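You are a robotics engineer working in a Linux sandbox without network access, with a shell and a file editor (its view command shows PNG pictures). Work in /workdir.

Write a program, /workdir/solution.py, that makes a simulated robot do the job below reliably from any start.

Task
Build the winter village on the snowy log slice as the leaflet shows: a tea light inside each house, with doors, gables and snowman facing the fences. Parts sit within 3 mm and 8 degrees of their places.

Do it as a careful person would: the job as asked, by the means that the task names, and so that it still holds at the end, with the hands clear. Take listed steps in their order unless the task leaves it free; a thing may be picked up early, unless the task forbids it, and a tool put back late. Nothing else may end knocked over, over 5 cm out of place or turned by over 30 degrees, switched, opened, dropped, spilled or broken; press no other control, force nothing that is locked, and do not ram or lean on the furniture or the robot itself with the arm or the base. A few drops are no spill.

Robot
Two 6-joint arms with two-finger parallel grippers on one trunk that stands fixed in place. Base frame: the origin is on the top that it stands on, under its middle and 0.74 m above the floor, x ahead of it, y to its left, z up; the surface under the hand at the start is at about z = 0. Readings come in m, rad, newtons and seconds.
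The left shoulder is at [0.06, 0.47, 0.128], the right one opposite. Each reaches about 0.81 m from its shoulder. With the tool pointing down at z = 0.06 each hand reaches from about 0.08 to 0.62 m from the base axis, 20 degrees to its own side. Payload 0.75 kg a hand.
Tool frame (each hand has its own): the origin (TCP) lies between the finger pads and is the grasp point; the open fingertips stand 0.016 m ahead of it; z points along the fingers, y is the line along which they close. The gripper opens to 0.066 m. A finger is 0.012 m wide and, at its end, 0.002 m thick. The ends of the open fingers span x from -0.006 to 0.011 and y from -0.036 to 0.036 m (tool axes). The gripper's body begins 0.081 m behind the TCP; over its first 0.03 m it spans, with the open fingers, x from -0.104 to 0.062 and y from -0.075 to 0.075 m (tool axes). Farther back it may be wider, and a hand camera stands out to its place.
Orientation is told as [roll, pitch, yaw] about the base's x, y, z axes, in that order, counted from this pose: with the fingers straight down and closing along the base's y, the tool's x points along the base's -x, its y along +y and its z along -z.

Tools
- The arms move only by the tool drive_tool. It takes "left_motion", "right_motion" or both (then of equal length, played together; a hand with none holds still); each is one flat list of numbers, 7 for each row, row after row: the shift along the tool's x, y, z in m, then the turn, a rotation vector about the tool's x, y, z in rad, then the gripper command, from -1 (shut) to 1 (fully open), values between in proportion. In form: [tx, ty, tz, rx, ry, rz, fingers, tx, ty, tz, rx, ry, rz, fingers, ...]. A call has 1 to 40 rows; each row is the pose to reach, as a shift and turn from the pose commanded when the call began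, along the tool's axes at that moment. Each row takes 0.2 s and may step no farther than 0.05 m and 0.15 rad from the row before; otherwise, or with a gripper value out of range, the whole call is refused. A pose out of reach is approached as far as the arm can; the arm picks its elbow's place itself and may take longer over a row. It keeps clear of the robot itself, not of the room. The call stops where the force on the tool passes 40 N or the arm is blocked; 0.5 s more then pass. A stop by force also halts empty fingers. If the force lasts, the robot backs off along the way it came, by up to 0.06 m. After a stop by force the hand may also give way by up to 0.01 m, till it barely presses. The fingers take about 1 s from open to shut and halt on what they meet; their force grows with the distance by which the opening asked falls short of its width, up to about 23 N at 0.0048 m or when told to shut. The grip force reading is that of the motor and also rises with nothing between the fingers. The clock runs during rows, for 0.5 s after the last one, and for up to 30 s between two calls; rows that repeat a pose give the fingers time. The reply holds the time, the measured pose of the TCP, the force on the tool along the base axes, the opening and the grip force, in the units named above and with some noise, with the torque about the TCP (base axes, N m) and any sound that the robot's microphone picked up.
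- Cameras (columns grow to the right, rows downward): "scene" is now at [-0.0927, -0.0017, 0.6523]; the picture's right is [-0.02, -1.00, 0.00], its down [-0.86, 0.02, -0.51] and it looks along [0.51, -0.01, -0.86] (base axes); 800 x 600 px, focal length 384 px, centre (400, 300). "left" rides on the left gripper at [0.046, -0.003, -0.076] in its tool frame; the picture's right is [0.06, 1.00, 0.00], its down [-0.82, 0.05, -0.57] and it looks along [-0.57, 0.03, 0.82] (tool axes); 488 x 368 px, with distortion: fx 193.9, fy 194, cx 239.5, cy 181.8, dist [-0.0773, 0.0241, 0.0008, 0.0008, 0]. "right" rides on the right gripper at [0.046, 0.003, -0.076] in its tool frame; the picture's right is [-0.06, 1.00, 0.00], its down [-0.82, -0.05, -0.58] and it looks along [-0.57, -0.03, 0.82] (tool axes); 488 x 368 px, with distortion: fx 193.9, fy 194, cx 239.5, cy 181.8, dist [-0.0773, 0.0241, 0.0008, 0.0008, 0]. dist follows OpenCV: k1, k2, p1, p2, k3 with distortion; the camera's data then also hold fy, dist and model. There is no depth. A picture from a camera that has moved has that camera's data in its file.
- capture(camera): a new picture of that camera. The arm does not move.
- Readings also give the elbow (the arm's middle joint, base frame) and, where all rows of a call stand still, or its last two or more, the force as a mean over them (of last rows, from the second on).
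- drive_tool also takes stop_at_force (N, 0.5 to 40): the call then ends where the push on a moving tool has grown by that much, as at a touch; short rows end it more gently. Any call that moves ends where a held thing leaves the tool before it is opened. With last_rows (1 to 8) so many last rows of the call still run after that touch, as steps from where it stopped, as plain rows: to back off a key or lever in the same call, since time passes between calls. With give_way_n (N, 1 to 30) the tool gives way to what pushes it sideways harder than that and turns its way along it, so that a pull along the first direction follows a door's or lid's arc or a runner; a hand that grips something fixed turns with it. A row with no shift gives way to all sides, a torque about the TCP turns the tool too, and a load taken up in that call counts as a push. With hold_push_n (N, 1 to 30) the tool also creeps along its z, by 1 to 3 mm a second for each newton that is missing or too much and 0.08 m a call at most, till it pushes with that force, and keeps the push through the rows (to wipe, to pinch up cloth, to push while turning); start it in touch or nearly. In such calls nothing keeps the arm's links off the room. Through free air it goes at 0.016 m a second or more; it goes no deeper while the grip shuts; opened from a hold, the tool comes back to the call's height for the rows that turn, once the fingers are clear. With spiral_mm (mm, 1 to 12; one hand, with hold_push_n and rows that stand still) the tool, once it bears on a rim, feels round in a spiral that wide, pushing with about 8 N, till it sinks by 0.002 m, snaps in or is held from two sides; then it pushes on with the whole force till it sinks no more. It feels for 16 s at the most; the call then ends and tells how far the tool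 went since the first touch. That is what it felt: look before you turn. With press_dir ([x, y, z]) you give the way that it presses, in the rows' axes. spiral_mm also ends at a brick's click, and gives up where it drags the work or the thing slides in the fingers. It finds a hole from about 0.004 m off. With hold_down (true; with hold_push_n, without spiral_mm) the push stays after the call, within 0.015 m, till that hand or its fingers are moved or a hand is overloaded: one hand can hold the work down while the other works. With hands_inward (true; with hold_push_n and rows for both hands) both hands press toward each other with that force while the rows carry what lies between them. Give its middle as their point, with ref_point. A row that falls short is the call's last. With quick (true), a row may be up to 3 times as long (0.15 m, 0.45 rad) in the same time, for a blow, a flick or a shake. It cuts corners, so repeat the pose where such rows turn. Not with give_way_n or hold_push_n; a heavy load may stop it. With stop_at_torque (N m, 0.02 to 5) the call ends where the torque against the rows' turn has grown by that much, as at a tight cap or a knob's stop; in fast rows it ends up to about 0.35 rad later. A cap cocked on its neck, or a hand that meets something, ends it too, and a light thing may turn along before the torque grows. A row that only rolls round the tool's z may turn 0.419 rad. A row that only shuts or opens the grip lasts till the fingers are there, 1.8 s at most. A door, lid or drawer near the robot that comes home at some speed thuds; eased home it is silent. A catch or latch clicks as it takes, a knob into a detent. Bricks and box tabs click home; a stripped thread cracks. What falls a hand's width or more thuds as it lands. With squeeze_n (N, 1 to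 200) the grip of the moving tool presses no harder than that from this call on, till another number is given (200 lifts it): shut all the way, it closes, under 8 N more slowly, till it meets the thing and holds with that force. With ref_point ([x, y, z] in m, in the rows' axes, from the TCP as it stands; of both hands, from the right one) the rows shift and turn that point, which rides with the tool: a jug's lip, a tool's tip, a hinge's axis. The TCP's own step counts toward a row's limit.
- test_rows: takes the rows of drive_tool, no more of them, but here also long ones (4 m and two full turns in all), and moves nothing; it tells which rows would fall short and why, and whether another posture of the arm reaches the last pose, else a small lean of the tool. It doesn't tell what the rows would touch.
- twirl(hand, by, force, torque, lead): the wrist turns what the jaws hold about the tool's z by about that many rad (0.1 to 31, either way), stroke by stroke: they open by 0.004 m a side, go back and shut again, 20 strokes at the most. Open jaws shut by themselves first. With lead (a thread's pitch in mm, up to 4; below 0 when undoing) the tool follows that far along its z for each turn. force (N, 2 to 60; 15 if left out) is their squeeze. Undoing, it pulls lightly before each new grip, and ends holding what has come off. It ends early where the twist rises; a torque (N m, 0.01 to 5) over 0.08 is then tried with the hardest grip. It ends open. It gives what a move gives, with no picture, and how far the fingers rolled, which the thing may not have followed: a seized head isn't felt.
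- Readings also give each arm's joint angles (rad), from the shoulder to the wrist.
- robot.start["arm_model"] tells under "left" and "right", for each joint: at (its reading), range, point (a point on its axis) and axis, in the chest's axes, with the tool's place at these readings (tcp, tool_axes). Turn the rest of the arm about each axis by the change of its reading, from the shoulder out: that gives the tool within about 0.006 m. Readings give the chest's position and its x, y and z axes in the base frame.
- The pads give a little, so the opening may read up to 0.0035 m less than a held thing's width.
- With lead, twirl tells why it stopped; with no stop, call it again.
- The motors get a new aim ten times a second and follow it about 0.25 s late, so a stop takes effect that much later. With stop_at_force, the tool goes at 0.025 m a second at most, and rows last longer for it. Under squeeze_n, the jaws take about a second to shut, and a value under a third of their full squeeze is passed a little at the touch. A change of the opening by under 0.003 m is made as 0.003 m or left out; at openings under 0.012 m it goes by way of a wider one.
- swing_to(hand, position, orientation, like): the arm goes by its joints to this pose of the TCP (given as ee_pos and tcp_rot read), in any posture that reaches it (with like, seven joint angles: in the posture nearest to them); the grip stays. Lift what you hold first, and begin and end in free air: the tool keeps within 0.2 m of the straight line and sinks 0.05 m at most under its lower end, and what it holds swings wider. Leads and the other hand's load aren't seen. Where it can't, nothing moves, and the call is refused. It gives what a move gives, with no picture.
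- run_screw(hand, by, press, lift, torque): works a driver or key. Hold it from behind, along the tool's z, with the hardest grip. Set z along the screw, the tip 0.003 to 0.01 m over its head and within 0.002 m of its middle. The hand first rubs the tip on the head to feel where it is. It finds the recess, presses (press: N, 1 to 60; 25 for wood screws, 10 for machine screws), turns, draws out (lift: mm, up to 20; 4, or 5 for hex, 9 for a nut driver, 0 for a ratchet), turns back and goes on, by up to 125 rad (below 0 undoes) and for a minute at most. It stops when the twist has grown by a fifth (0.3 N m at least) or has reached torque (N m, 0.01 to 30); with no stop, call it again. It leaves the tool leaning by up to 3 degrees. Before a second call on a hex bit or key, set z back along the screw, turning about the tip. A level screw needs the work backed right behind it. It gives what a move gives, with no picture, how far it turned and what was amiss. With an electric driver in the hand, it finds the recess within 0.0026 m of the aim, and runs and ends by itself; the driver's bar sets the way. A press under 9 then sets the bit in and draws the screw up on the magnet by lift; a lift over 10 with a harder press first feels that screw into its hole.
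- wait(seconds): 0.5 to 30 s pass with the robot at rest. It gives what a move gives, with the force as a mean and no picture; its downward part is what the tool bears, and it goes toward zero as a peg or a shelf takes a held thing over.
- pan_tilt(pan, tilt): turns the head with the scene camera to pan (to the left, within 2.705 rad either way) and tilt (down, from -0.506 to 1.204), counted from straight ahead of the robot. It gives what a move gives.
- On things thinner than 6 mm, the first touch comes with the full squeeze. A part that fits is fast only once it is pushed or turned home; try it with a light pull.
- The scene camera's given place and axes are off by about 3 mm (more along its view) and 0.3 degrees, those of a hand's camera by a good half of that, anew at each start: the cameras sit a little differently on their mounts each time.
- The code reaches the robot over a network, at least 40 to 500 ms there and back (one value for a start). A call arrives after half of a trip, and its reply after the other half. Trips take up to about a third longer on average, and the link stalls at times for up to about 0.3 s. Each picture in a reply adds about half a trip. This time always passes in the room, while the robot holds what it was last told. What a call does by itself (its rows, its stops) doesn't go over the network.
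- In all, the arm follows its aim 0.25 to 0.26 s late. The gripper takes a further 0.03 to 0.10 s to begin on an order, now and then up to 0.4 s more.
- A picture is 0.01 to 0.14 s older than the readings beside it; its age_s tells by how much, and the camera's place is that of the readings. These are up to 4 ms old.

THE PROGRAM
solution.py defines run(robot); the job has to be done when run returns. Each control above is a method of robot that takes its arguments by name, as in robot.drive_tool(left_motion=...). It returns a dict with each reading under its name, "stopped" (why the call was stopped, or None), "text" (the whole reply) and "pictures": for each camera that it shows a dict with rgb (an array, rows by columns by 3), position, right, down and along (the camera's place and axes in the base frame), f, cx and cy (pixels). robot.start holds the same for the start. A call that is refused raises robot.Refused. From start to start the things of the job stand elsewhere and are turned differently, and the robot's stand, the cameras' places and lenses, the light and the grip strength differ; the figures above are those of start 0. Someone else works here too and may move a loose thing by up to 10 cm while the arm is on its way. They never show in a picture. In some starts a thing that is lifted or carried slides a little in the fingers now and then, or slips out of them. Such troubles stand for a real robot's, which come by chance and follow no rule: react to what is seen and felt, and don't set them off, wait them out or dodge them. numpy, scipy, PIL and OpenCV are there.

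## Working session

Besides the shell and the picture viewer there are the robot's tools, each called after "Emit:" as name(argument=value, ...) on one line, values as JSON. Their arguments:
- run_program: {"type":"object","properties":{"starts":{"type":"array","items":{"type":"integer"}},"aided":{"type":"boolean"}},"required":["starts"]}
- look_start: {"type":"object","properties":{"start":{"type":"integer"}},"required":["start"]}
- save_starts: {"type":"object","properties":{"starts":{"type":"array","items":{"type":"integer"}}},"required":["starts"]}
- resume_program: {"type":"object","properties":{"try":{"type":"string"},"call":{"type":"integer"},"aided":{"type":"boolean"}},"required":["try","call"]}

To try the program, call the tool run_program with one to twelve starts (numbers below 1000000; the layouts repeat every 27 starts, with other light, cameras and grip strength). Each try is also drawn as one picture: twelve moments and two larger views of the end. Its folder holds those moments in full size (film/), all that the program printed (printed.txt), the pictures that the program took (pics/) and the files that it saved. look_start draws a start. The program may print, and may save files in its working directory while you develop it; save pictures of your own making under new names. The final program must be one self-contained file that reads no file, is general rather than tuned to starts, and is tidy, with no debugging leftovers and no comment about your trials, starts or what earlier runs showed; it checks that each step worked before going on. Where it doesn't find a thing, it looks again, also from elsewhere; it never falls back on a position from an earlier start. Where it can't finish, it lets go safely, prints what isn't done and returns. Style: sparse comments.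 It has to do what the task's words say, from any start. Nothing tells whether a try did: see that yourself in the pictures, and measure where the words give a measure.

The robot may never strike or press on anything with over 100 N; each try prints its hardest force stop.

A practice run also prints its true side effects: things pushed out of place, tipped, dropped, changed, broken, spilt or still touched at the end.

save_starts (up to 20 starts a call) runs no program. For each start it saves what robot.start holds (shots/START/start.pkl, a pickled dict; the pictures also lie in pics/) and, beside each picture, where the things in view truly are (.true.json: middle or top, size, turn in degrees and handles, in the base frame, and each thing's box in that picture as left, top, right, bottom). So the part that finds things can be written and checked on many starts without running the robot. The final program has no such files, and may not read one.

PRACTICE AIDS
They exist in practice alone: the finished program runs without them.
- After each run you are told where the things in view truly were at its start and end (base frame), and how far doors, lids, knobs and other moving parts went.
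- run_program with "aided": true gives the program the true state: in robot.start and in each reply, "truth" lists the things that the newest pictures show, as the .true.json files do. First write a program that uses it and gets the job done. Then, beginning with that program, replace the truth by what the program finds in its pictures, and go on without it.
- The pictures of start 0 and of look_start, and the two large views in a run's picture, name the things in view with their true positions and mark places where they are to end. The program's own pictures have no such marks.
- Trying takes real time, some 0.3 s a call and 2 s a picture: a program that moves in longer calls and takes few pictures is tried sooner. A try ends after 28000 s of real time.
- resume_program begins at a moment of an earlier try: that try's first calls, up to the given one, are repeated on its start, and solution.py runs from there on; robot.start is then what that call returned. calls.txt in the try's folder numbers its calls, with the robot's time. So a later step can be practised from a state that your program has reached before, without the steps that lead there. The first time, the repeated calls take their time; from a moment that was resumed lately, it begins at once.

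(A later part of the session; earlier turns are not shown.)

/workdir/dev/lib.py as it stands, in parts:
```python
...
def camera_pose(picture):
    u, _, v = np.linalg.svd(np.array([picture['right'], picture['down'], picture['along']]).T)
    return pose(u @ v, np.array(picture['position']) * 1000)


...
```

Emit:
run_program(starts=[326,327,328,329,330,331,332,333,334,335])

```text
start 326: the program ran to its end; ended at 1186 s after 643 calls; force stops 0; side effects: none; picture: runs/039_start326/film.png
truly, at the start (base frame, m): snowy log slice middle [0.33, 0.0, 0.027], turned -90.0 degrees; battery tea light middle [0.169, 0.302, 0.03], turned -168.0 degrees; red cottage middle [0.449, 0.378, 0.035], turned 17.0 degrees; red gabled roof middle [0.467, -0.381, 0.032], turned -104.0 degrees; battery tea light middle [0.184, 0.049, 0.03], turned -108.0 degrees; white chapel middle [0.475, 0.261, 0.035], turned 127.0 degrees; white gabled roof middle [0.42, -0.265, 0.032], turned -100.0 degrees; battery tea light middle [0.188, -0.045, 0.03], turned 10.0 degrees; blue cottage middle [0.351, 0.347, 0.035], turned -30.0 degrees; blue gabled roof middle [0.307, -0.415, 0.028], turned 131.0 degrees; clock tower middle [0.425, 0.195, 0.058], turned -90.0 degrees; tower spire middle [0.43, -0.185, 0.041], turned -70.0 degrees; green village fir middle [0.291, 0.268, 0.055], turned -165.0 degrees; green village fir middle [0.269, 0.189, 0.055], turned 85.0 degrees; teal village fir middle [0.383, -0.336, 0.043], turned 5.0 degrees; picket fence middle [0.21, -0.255, 0.029], turned -90.0 degrees
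truly, at the end (base frame, m): snowy log slice middle [0.33, 0.0, 0.027], turned -90.0 degrees; red cottage middle [0.348, 0.088, 0.059], turned -90.0 degrees; red gabled roof middle [0.349, 0.089, 0.095], turned 90.0 degrees; white chapel middle [0.388, 0.012, 0.059], turned -90.0 degrees; white gabled roof middle [0.388, 0.012, 0.095], turned -90.0 degrees; blue cottage middle [0.347, -0.094, 0.059], turned -90.0 degrees; blue gabled roof middle [0.347, -0.093, 0.095], turned -90.0 degrees; clock tower middle [0.396, -0.042, 0.078], turned -90.0 degrees; tower spire middle [0.397, -0.041, 0.143], turned 0.0 degrees; green village fir middle [0.292, 0.111, 0.075], turned 168.0 degrees; green village fir middle [0.404, 0.068, 0.075], turned -76.0 degrees; teal village fir middle [0.286, -0.109, 0.063], turned -124.0 degrees; picket fence middle [0.257, -0.048, 0.049], turned -90.0 degrees; picket fence middle [0.256, 0.048, 0.049], turned -90.0 degrees; little snowman middle [0.307, 0.022, 0.06], turned -90.0 degrees; model street lantern middle [0.312, -0.03, 0.069], turned -91.0 degrees
Setback: the tea light is no longer where it was

start 327: the program ran to its end; ended at 1091 s after 686 calls; force stops 0; side effects: none; picture: runs/039_start327/film.png
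truly, at the start (base frame, m): snowy log slice middle [0.33, 0.0, 0.027], turned -90.0 degrees; battery tea light middle [0.199, 0.419, 0.018], turned 119.0 degrees; red cottage middle [0.458, 0.354, 0.035], turned -24.0 degrees; red gabled roof middle [0.451, -0.353, 0.032], turned -91.0 degrees; battery tea light middle [0.14, 0.275, 0.018], turned 149.0 degrees; white chapel middle [0.42, 0.272, 0.035], turned -170.0 degrees; white gabled roof middle [0.42, -0.265, 0.032], turned -100.0 degrees; battery tea light middle [0.127, 0.173, 0.018], turned -149.0 degrees; blue cottage middle [0.286, 0.344, 0.035], turned 105.0 degrees; blue gabled roof middle [0.348, -0.331, 0.032], turned 88.0 degrees; clock tower middle [0.446, 0.182, 0.058], turned 168.0 degrees; tower spire middle [0.449, -0.192, 0.041], turned -86.0 degrees; green village fir middle [0.278, 0.27, 0.055], turned -67.0 degrees; green village fir middle [0.348, 0.2, 0.055], turned -105.0 degrees; teal village fir middle [0.32, -0.27, 0.043], turned -90.0 degrees; picket fence middle [0.21, -0.255, 0.029], turned -90.0 degrees
truly, at the end (base frame, m): snowy log slice middle [0.33, 0.0, 0.027], turned -90.0 degrees; red cottage middle [0.349, 0.088, 0.059], turned -90.0 degrees; red gabled roof middle [0.349, 0.088, 0.095], turned -90.0 degrees; white chapel middle [0.389, 0.012, 0.059], turned -90.0 degrees; white gabled roof middle [0.389, 0.012, 0.095], turned -90.0 degrees; blue cottage middle [0.346, -0.094, 0.059], turned -90.0 degrees; blue gabled roof middle [0.346, -0.094, 0.095], turned 90.0 degrees; clock tower middle [0.397, -0.042, 0.078], turned 180.0 degrees; tower spire middle [0.397, -0.041, 0.143], turned -91.0 degrees; green village fir middle [0.292, 0.112, 0.075], turned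 -98.0 degrees; green village fir middle [0.404, 0.068, 0.075], turned -109.0 degrees; teal village fir middle [0.286, -0.108, 0.063], turned 112.0 degrees; picket fence middle [0.257, -0.048, 0.049], turned -90.0 degrees; picket fence middle [0.257, 0.048, 0.049], turned -90.0 degrees; little snowman middle [0.307, 0.022, 0.06], turned -91.0 degrees; model street lantern middle [0.312, -0.03, 0.069], turned -112.0 degrees
Setback: stopped in row 16 (left hand): the held thing left the tool; the commanded pose is now the measured one
Setback: a pose is out of reach

start 328: the program ran to its end; ended at 986 s after 600 calls; force stops 0; side effects: none; picture: runs/039_start328/film.png
truly, at the start (base frame, m): snowy log slice middle [0.33, 0.0, 0.027], turned -90.0 degrees; battery tea light middle [0.131, 0.297, 0.018], turned 23.0 degrees; red cottage middle [0.489, 0.393, 0.031], turned 85.0 degrees; red gabled roof middle [0.44, -0.418, 0.026], turned -97.0 degrees; battery tea light middle [0.209, 0.269, 0.03], turned -179.0 degrees; white chapel middle [0.395, 0.304, 0.035], turned 101.0 degrees; white gabled roof middle [0.404, -0.316, 0.032], turned -114.0 degrees; battery tea light middle [0.177, 0.0, 0.03], turned -18.0 degrees; blue cottage middle [0.295, 0.34, 0.035], turned -154.0 degrees; blue gabled roof middle [0.32, -0.355, 0.032], turned -10.0 degrees; clock tower middle [0.385, 0.187, 0.058], turned -61.0 degrees; tower spire middle [0.386, -0.19, 0.041], turned -94.0 degrees; green village fir middle [0.32, 0.275, 0.055], turned -90.0 degrees; green village fir middle [0.31, 0.205, 0.055], turned -90.0 degrees; teal village fir middle [0.293, -0.28, 0.043], turned -31.0 degrees; picket fence middle [0.21, -0.255, 0.029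], turned -90.0 degrees
truly, at the end (base frame, m): snowy log slice middle [0.33, 0.0, 0.027], turned -90.0 degrees; red cottage middle [0.348, 0.089, 0.059], turned -90.0 degrees; red gabled roof middle [0.348, 0.089, 0.095], turned 90.0 degrees; white chapel middle [0.388, 0.013, 0.059], turned -90.0 degrees; white gabled roof middle [0.388, 0.013, 0.095], turned -90.0 degrees; blue cottage middle [0.347, -0.093, 0.059], turned -90.0 degrees; blue gabled roof middle [0.347, -0.093, 0.095], turned 90.0 degrees; clock tower middle [0.396, -0.042, 0.078], turned 180.0 degrees; tower spire middle [0.397, -0.042, 0.143], turned 179.0 degrees; green village fir middle [0.292, 0.112, 0.075], turned 38.0 degrees; green village fir middle [0.404, 0.068, 0.075], turned 89.0 degrees; teal village fir middle [0.287, -0.107, 0.063], turned -8.0 degrees; picket fence middle [0.256, -0.047, 0.049], turned -90.0 degrees; picket fence middle [0.256, 0.048, 0.049], turned -90.0 degrees; little snowman middle [0.308, 0.022, 0.06], turned -90.0 degrees; model street lantern middle [0.312, -0.029, 0.069], turned -57.0 degrees

start 329: the program ran to its end; ended at 1137 s after 645 calls; force stops 0; side effects: none; picture: runs/039_start329/film.png
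truly, at the start (base frame, m): snowy log slice middle [0.33, 0.0, 0.027], turned -90.0 degrees; battery tea light middle [0.206, 0.396, 0.03], turned 132.0 degrees; red cottage middle [0.38, 0.25, 0.035], turned 167.0 degrees; red gabled roof middle [0.44, -0.371, 0.032], turned 68.0 degrees; battery tea light middle [0.235, 0.242, 0.03], turned -92.0 degrees; white chapel middle [0.468, 0.261, 0.035], turned -99.0 degrees; white gabled roof middle [0.42, -0.265, 0.032], turned -100.0 degrees; battery tea light middle [0.127, 0.252, 0.018], turned 149.0 degrees; blue cottage middle [0.333, 0.384, 0.035], turned 54.0 degrees; blue gabled roof middle [0.32, -0.355, 0.032], turned -10.0 degrees; clock tower middle [0.425, 0.195, 0.058], turned -90.0 degrees; tower spire middle [0.418, -0.188, 0.041], turned -130.0 degrees; green village fir middle [0.3, 0.305, 0.055], turned 153.0 degrees; green village fir middle [0.31, 0.205, 0.055], turned -90.0 degrees; teal village fir middle [0.32, -0.27, 0.043], turned -90.0 degrees; picket fence middle [0.21, -0.255, 0.029], turned -90.0 degrees
truly, at the end (base frame, m): snowy log slice middle [0.33, 0.001, 0.027], turned -90.0 degrees; red cottage middle [0.348, 0.089, 0.059], turned -90.0 degrees; red gabled roof middle [0.349, 0.09, 0.095], turned -90.0 degrees; white chapel middle [0.389, 0.013, 0.059], turned -90.0 degrees; white gabled roof middle [0.389, 0.013, 0.095], turned -90.0 degrees; blue cottage middle [0.347, -0.093, 0.059], turned -90.0 degrees; blue gabled roof middle [0.347, -0.092, 0.095], turned 90.0 degrees; clock tower middle [0.396, -0.041, 0.078], turned -90.0 degrees; tower spire middle [0.396, -0.041, 0.143], turned -92.0 degrees; green village fir middle [0.292, 0.113, 0.075], turned -61.0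 degrees; green village fir middle [0.405, 0.069, 0.075], turned -77.0 degrees; teal village fir middle [0.286, -0.107, 0.063], turned 147.0 degrees; picket fence middle [0.256, 0.049, 0.049], turned -90.0 degrees; picket fence middle [0.256, -0.047, 0.049], turned -90.0 degrees; little snowman middle [0.307, 0.023, 0.06], turned -89.0 degrees; model street lantern middle [0.312, -0.029, 0.069], turned -62.0 degrees

start 330: the program ran to its end; ended at 1146 s after 779 calls; force stops 0; side effects: none; picture: runs/039_start330/film.png
truly, at the start (base frame, m): snowy log slice middle [0.33, 0.0, 0.027], turned -90.0 degrees; battery tea light middle [0.218, 0.383, 0.03], turned 5.0 degrees; red cottage middle [0.475, 0.375, 0.035], turned 141.0 degrees; red gabled roof middle [0.406, -0.376, 0.032], turned -59.0 degrees; battery tea light middle [0.12, 0.137, 0.018], turned 115.0 degrees; white chapel middle [0.42, 0.272, 0.035], turned -170.0 degrees; white gabled roof middle [0.42, -0.265, 0.032], turned -100.0 degrees; battery tea light middle [0.145, -0.022, 0.024], turned -36.0 degrees; blue cottage middle [0.286, 0.346, 0.035], turned -113.0 degrees; blue gabled roof middle [0.289, -0.391, 0.032], turned -92.0 degrees; clock tower middle [0.398, 0.183, 0.058], turned 176.0 degrees; tower spire middle [0.396, -0.182, 0.041], turned 3.0 degrees; green village fir middle [0.293, 0.266, 0.055], turned -8.0 degrees; green village fir middle [0.342, 0.212, 0.055], turned -97.0 degrees; teal village fir middle [0.359, -0.274, 0.043], turned 0.0 degrees; picket fence middle [0.21, -0.255, 0.029], turned -90.0 degrees
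truly, at the end (base frame, m): snowy log slice middle [0.33, 0.0, 0.027], turned -90.0 degrees; red cottage middle [0.347, 0.088, 0.059], turned -90.0 degrees; red gabled roof middle [0.347, 0.089, 0.095], turned 90.0 degrees; white chapel middle [0.388, 0.012, 0.059], turned -90.0 degrees; white gabled roof middle [0.388, 0.012, 0.095], turned 90.0 degrees; blue cottage middle [0.346, -0.094, 0.059], turned -90.0 degrees; blue gabled roof middle [0.345, -0.095, 0.095], turned -90.0 degrees; clock tower middle [0.396, -0.042, 0.078], turned -180.0 degrees; tower spire middle [0.397, -0.042, 0.143], turned 0.0 degrees; green village fir middle [0.292, 0.112, 0.075], turned 144.0 degrees; green village fir middle [0.404, 0.068, 0.075], turned -92.0 degrees; teal village fir middle [0.286, -0.108, 0.063], turned -144.0 degrees; picket fence middle [0.255, -0.049, 0.049], turned -90.0 degrees; picket fence middle [0.256, 0.047, 0.049], turned -90.0 degrees; little snowman middle [0.307, 0.022, 0.06], turned -92.0 degrees; model street lantern middle [0.312, -0.03, 0.069], turned -102.0 degrees

start 331: the program ran to its end; ended at 906 s after 601 calls; force stops 0; side effects: none; picture: runs/039_start331/film.png
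truly, at the start (base frame, m): snowy log slice middle [0.33, 0.0, 0.027], turned -90.0 degrees; battery tea light middle [0.146, 0.312, 0.024], turned 150.0 degrees; red cottage middle [0.473, 0.375, 0.035], turned -35.0 degrees; red gabled roof middle [0.463, -0.371, 0.032], turned -18.0 degrees; battery tea light middle [0.242, 0.381, 0.03], turned 160.0 degrees; white chapel middle [0.45, 0.253, 0.035], turned 111.0 degrees; white gabled roof middle [0.383, -0.42, 0.027], turned -155.0 degrees; battery tea light middle [0.18, 0.002, 0.03], turned -119.0 degrees; blue cottage middle [0.32, 0.355, 0.035], turned -82.0 degrees; blue gabled roof middle [0.288, -0.415, 0.027], turned -68.0 degrees; clock tower middle [0.425, 0.195, 0.058], turned -90.0 degrees; tower spire middle [0.365, -0.189, 0.041], turned -156.0 degrees; green village fir middle [0.271, 0.282, 0.055], turned -22.0 degrees; green village fir middle [0.36, 0.208, 0.055], turned -29.0 degrees; teal village fir middle [0.326, -0.304, 0.043], turned 71.0 degrees; picket fence middle [0.21, -0.255, 0.029], turned -90.0 degrees
truly, at the end (base frame, m): snowy log slice middle [0.33, 0.0, 0.027], turned -90.0 degrees; red cottage middle [0.349, 0.088, 0.059], turned -90.0 degrees; red gabled roof middle [0.348, 0.088, 0.095], turned -90.0 degrees; white chapel middle [0.388, 0.012, 0.059], turned -89.0 degrees; white gabled roof middle [0.388, 0.011, 0.095], turned -89.0 degrees; blue cottage middle [0.347, -0.094, 0.059], turned -90.0 degrees; blue gabled roof middle [0.347, -0.094, 0.095], turned 90.0 degrees; clock tower middle [0.396, -0.042, 0.078], turned -90.0 degrees; tower spire middle [0.396, -0.042, 0.143], turned -90.0 degrees; green village fir middle [0.292, 0.112, 0.075], turned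 131.0 degrees; green village fir middle [0.404, 0.068, 0.075], turned -42.0 degrees; teal village fir middle [0.286, -0.108, 0.063], turned -65.0 degrees; picket fence middle [0.256, -0.048, 0.049], turned -90.0 degrees; picket fence middle [0.256, 0.048, 0.049], turned -90.0 degrees; little snowman middle [0.308, 0.022, 0.06], turned -90.0 degrees; model street lantern middle [0.312, -0.03, 0.069], turned -103.0 degrees

start 332: the program ran to its end; ended at 1189 s after 684 calls; force stops 0; side effects: none; picture: runs/039_start332/film.png
truly, at the start (base frame, m): snowy log slice middle [0.33, 0.0, 0.027], turned -90.0 degrees; battery tea light middle [0.188, 0.391, 0.03], turned 42.0 degrees; red cottage middle [0.495, 0.351, 0.032], turned 148.0 degrees; red gabled roof middle [0.464, -0.367, 0.032], turned 42.0 degrees; battery tea light middle [0.178, 0.279, 0.03], turned 169.0 degrees; white chapel middle [0.502, 0.251, 0.03], turned -169.0 degrees; white gabled roof middle [0.479, -0.264, 0.032], turned -144.0 degrees; battery tea light middle [0.264, 0.433, 0.017], turned 179.0 degrees; blue cottage middle [0.353, 0.357, 0.035], turned 77.0 degrees; blue gabled roof middle [0.274, -0.366, 0.032], turned 133.0 degrees; clock tower middle [0.425, 0.195, 0.058], turned -90.0 degrees; tower spire middle [0.397, -0.201, 0.041], turned -14.0 degrees; green village fir middle [0.289, 0.282, 0.055], turned -104.0 degrees; green village fir middle [0.36, 0.203, 0.055], turned 98.0 degrees; teal village fir middle [0.32, -0.27, 0.043], turned -90.0 degrees; picket fence middle [0.21, -0.255, 0.029], turned -90.0 degrees
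truly, at the end (base frame, m): snowy log slice middle [0.33, 0.0, 0.027], turned -90.0 degrees; red cottage middle [0.349, 0.088, 0.059], turned -90.0 degrees; red gabled roof middle [0.349, 0.089, 0.095], turned -90.0 degrees; white chapel middle [0.388, 0.013, 0.059], turned -90.0 degrees; white gabled roof middle [0.388, 0.013, 0.095], turned -89.0 degrees; blue cottage middle [0.347, -0.094, 0.059], turned -90.0 degrees; blue gabled roof middle [0.347, -0.093, 0.095], turned 90.0 degrees; clock tower middle [0.396, -0.042, 0.078], turned -90.0 degrees; tower spire middle [0.396, -0.043, 0.143], turned 89.0 degrees; green village fir middle [0.292, 0.112, 0.075], turned -120.0 degrees; green village fir middle [0.404, 0.068, 0.075], turned 87.0 degrees; teal village fir middle [0.286, -0.108, 0.063], turned 135.0 degrees; picket fence middle [0.256, -0.047, 0.049], turned -90.0 degrees; picket fence middle [0.256, 0.049, 0.049], turned -90.0 degrees; little snowman middle [0.308, 0.022, 0.06], turned -90.0 degrees; model street lantern middle [0.312, -0.03, 0.069], turned -44.0 degrees
Setback: stopped in row 6 (right hand): the held thing left the tool; the commanded pose is now the measured one

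start 333: the program ran to its end; ended at 949 s after 658 calls; force stops 0; side effects: none; picture: runs/039_start333/film.png
truly, at the start (base frame, m): snowy log slice middle [0.33, 0.0, 0.027], turned -90.0 degrees; battery tea light middle [0.17, 0.312, 0.03], turned 22.0 degrees; red cottage middle [0.403, 0.388, 0.035], turned 55.0 degrees; red gabled roof middle [0.449, -0.349, 0.032], turned -53.0 degrees; battery tea light middle [0.242, 0.268, 0.03], turned -70.0 degrees; white chapel middle [0.461, 0.272, 0.035], turned -142.0 degrees; white gabled roof middle [0.42, -0.265, 0.032], turned -100.0 degrees; battery tea light middle [0.17, -0.075, 0.03], turned 79.0 degrees; blue cottage middle [0.479, 0.362, 0.035], turned 103.0 degrees; blue gabled roof middle [0.303, -0.382, 0.032], turned 97.0 degrees; clock tower middle [0.346, 0.193, 0.058], turned -23.0 degrees; tower spire middle [0.43, -0.185, 0.041], turned -70.0 degrees; green village fir middle [0.277, 0.367, 0.055], turned 94.0 degrees; green village fir middle [0.283, 0.198, 0.055], turned 167.0 degrees; teal village fir middle [0.362, -0.349, 0.043], turned 109.0 degrees; picket fence middle [0.21, -0.255, 0.029], turned -90.0 degrees
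truly, at the end (base frame, m): snowy log slice middle [0.33, 0.0, 0.027], turned -90.0 degrees; red cottage middle [0.348, 0.089, 0.059], turned -90.0 degrees; red gabled roof middle [0.349, 0.089, 0.095], turned -90.0 degrees; white chapel middle [0.388, 0.013, 0.059], turned -90.0 degrees; white gabled roof middle [0.389, 0.012, 0.095], turned -90.0 degrees; blue cottage middle [0.346, -0.093, 0.059], turned -90.0 degrees; blue gabled roof middle [0.346, -0.093, 0.095], turned -90.0 degrees; clock tower middle [0.396, -0.041, 0.078], turned 0.0 degrees; tower spire middle [0.396, -0.041, 0.143], turned 0.0 degrees; green village fir middle [0.292, 0.112, 0.075], turned -146.0 degrees; green village fir middle [0.404, 0.068, 0.075], turned 169.0 degrees; teal village fir middle [0.286, -0.108, 0.063], turned -16.0 degrees; picket fence middle [0.256, -0.047, 0.049], turned -90.0 degrees; picket fence middle [0.256, 0.048, 0.049], turned -90.0 degrees; little snowman middle [0.307, 0.022, 0.06], turned -89.0 degrees; model street lantern middle [0.312, -0.03, 0.069], turned -88.0 degrees

start 334: the program ran to its end; ended at 1218 s after 627 calls; force stops 0; side effects: none; picture: runs/039_start334/film.png
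truly, at the start (base frame, m): snowy log slice middle [0.33, 0.0, 0.027], turned -90.0 degrees; battery tea light middle [0.192, 0.363, 0.03], turned 145.0 degrees; red cottage middle [0.4, 0.359, 0.035], turned -66.0 degrees; red gabled roof middle [0.448, -0.421, 0.026], turned -84.0 degrees; battery tea light middle [0.164, 0.023, 0.03], turned -66.0 degrees; white chapel middle [0.491, 0.364, 0.032], turned 127.0 degrees; white gabled roof middle [0.458, -0.286, 0.032], turned -88.0 degrees; battery tea light middle [0.166, 0.189, 0.03], turned -120.0 degrees; blue cottage middle [0.292, 0.382, 0.035], turned 139.0 degrees; blue gabled roof middle [0.301, -0.334, 0.032], turned 155.0 degrees; clock tower middle [0.386, 0.207, 0.058], turned 85.0 degrees; tower spire middle [0.382, -0.186, 0.041], turned -174.0 degrees; green village fir middle [0.434, 0.281, 0.055], turned 21.0 degrees; green village fir middle [0.31, 0.205, 0.055], turned -90.0 degrees; teal village fir middle [0.395, -0.242, 0.043], turned -122.0 degrees; picket fence middle [0.21, -0.255, 0.029], turned -90.0 degrees
truly, at the end (base frame, m): snowy log slice middle [0.332, -0.001, 0.027], turned -91.0 degrees; red cottage middle [0.351, 0.087, 0.059], turned -91.0 degrees; red gabled roof middle [0.351, 0.087, 0.095], turned 89.0 degrees; white chapel middle [0.39, 0.011, 0.059], turned -90.0 degrees; white gabled roof middle [0.39, 0.01, 0.095], turned -90.0 degrees; blue cottage middle [0.347, -0.095, 0.059], turned -90.0 degrees; blue gabled roof middle [0.346, -0.095, 0.095], turned -90.0 degrees; clock tower middle [0.398, -0.043, 0.078], turned 90.0 degrees; tower spire middle [0.398, -0.043, 0.143], turned 180.0 degrees; green village fir middle [0.406, 0.066, 0.075], turned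 -167.0 degrees; green village fir middle [0.295, 0.111, 0.075], turned -103.0 degrees; teal village fir middle [0.287, -0.108, 0.063], turned 115.0 degrees; picket fence middle [0.258, -0.048, 0.049], turned -90.0 degrees; picket fence middle [0.258, 0.048, 0.049], turned -91.0 degrees; little snowman middle [0.309, 0.022, 0.06], turned -90.0 degrees; model street lantern middle [0.313, -0.031, 0.069], turned -114.0 degrees

start 335: the program ran to its end; ended at 964 s after 684 calls; force stops 0; side effects: none; picture: runs/039_start335/film.png
truly, at the start (base frame, m): snowy log slice middle [0.33, 0.0, 0.027], turned -90.0 degrees; battery tea light middle [0.143, 0.328, 0.024], turned -68.0 degrees; red cottage middle [0.498, 0.362, 0.031], turned -42.0 degrees; red gabled roof middle [0.501, -0.405, 0.025], turned 170.0 degrees; battery tea light middle [0.134, 0.201, 0.018], turned -112.0 degrees; white chapel middle [0.398, 0.277, 0.035], turned 136.0 degrees; white gabled roof middle [0.42, -0.265, 0.032], turned -100.0 degrees; battery tea light middle [0.163, 0.129, 0.03], turned 16.0 degrees; blue cottage middle [0.333, 0.372, 0.035], turned 54.0 degrees; blue gabled roof middle [0.307, -0.399, 0.032], turned 66.0 degrees; clock tower middle [0.425, 0.195, 0.058], turned -90.0 degrees; tower spire middle [0.43, -0.185, 0.041], turned -70.0 degrees; green village fir middle [0.275, 0.266, 0.055], turned -135.0 degrees; green village fir middle [0.28, 0.201, 0.055], turned 9.0 degrees; teal village fir middle [0.284, -0.296, 0.043], turned 169.0 degrees; picket fence middle [0.21, -0.255, 0.029], turned -90.0 degrees
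truly, at the end (base frame, m): snowy log slice middle [0.33, 0.0, 0.027], turned -90.0 degrees; red cottage middle [0.348, 0.088, 0.059], turned -90.0 degrees; red gabled roof middle [0.347, 0.089, 0.095], turned -90.0 degrees; white chapel middle [0.389, 0.012, 0.059], turned -90.0 degrees; white gabled roof middle [0.389, 0.012, 0.095], turned -90.0 degrees; blue cottage middle [0.347, -0.094, 0.059], turned -90.0 degrees; blue gabled roof middle [0.347, -0.094, 0.095], turned 90.0 degrees; clock tower middle [0.396, -0.042, 0.078], turned -90.0 degrees; tower spire middle [0.397, -0.041, 0.143], turned 0.0 degrees; green village fir middle [0.292, 0.112, 0.075], turned -154.0 degrees; green village fir middle [0.404, 0.068, 0.075], turned -166.0 degrees; teal village fir middle [0.286, -0.108, 0.063], turned 32.0 degrees; picket fence middle [0.256, -0.048, 0.049], turned -90.0 degrees; picket fence middle [0.256, 0.048, 0.049], turned -90.0 degrees; little snowman middle [0.307, 0.022, 0.06], turned -89.0 degrees; model street lantern middle [0.312, -0.03, 0.069], turned -130.0 degrees
```

View /workdir/runs/039_start327/film.png

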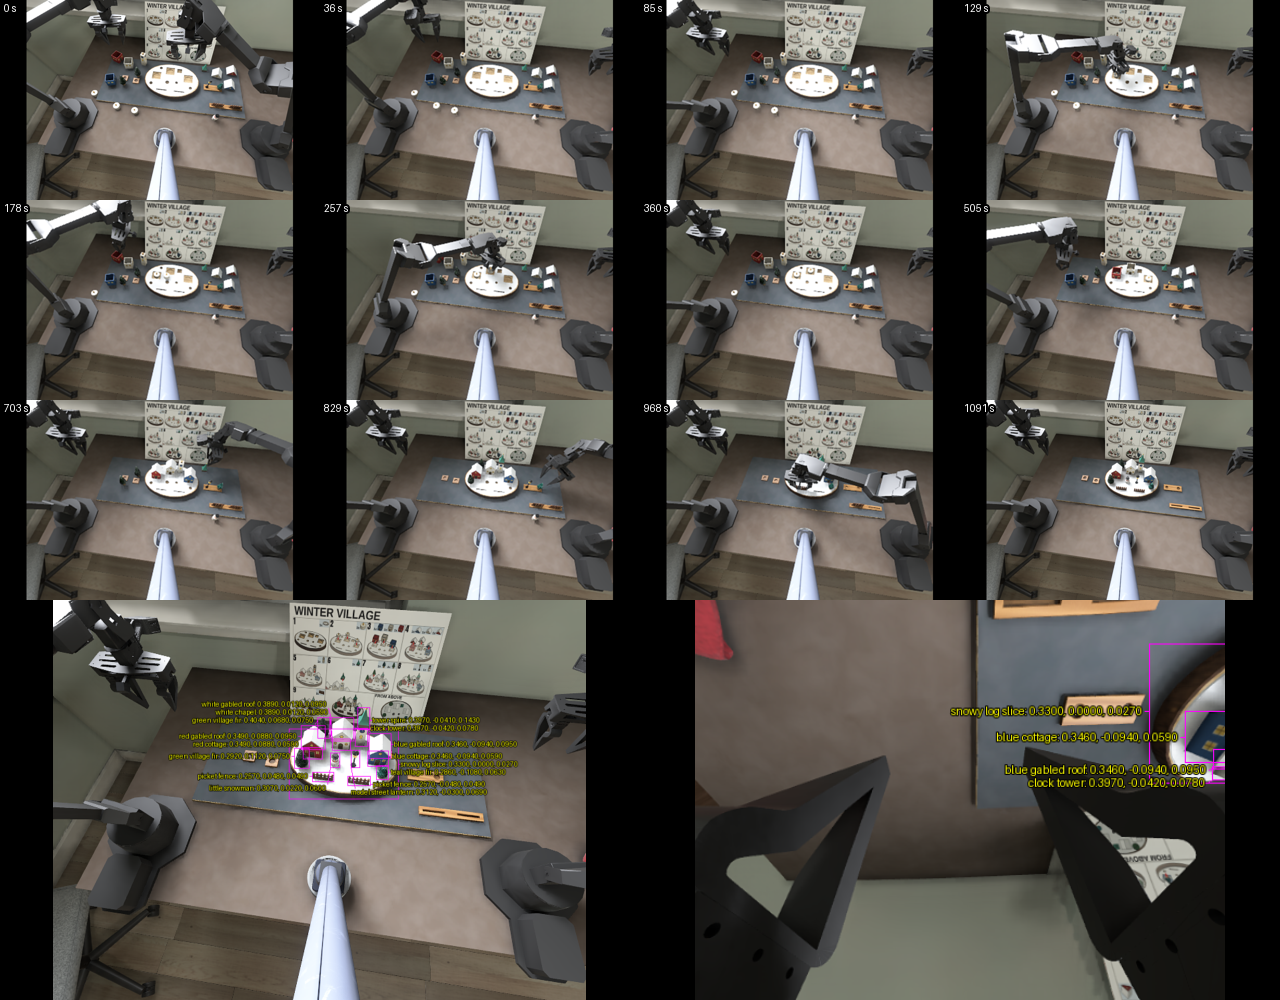

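```bash
cd /workdir && ls runs/039_start327 runs/039_start327/film; ls runs/039_start327/pics | wc -l; ls runs/039_start327/pics | head -8; grep -n "left the tool" runs/039_start3*/calls.txt | cut -c1-250; head -5 runs/039_start327/calls.txt | cut -c1-250; cat runs/039_*/printed.txt
```

```text
runs/039_start327:
calls.txt
film
film.png
pics
printed.txt
solution.py

runs/039_start327/film:
00_0s.png
01_36s.png
02_85s.png
03_129s.png
04_178s.png
05_257s.png
06_360s.png
07_505s.png
08_703s.png
09_829s.png
10_968s.png
11_1091s.png
430
000_left.json
000_left.png
000_right.json
000_right.png
000_scene.json
000_scene.png
004_scene.json
004_scene.png
1 2.4 s drive_tool
2 6.1 s drive_tool
3 6.2 s capture
4 11.4 s drive_tool
5 11.5 s capture
Setback: the tea light is no longer where it was
Setback: stopped in row 16 (left hand): the held thing left the tool; the commanded pose is now the measured one
Setback: a pose is out of reach
Setback: stopped in row 6 (right hand): the held thing left the tool; the commanded pose is now the measured one
```

```bash
cd /workdir && cat > /tmp/mont.py <<'E'
import glob, cv2, numpy as np, json, os
rows=[]
for s in range(326,336):
    d=f'runs/039_start{s}'
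    c=json.load(open(d+'/pics/000_scene.json'))
    p=np.array([.33,0,.05])-np.array(c['position'])
    u=c['cx']+c['f']*p@c['right']/(p@c['along']); v=c['cy']+c['f']*p@c['down']/(p@c['along'])
    row=[]
    for f in sorted(glob.glob(d+'/film/*.png'))[4:10]:
        im=cv2.imread(f); k=im.shape[1]/800
        x,y=int(u*k),int(v*k); w,h=int(95*k),int(62*k)
        cr=cv2.resize(im[y-h:y+h,x-w:x+w],(260,170),interpolation=cv2.INTER_CUBIC)
        cv2.putText(cr,f'{s} '+os.path.basename(f)[3:-4],(2,14),0,.5,(0,255,255),1)
        row.append(cr)
    rows.append(np.hstack(row))
cv2.imwrite('/tmp/m_a.png',np.vstack(rows[:5])); cv2.imwrite('/tmp/m_b.png',np.vstack(rows[5:]))
E
python /tmp/mont.py; cat runs/039_start327/pics/004_scene.json | head -c 600
```

```text
{"position": [-0.0984, 0.0087, 0.6473], "right": [0.14, -0.9902, 0.0], "down": [-0.8886, -0.1256, -0.4412], "along": [0.4368, 0.0618, -0.8974], "f": 385.6, "cx": 400.0, "cy": 300.0, "age_s": 0.046}
```

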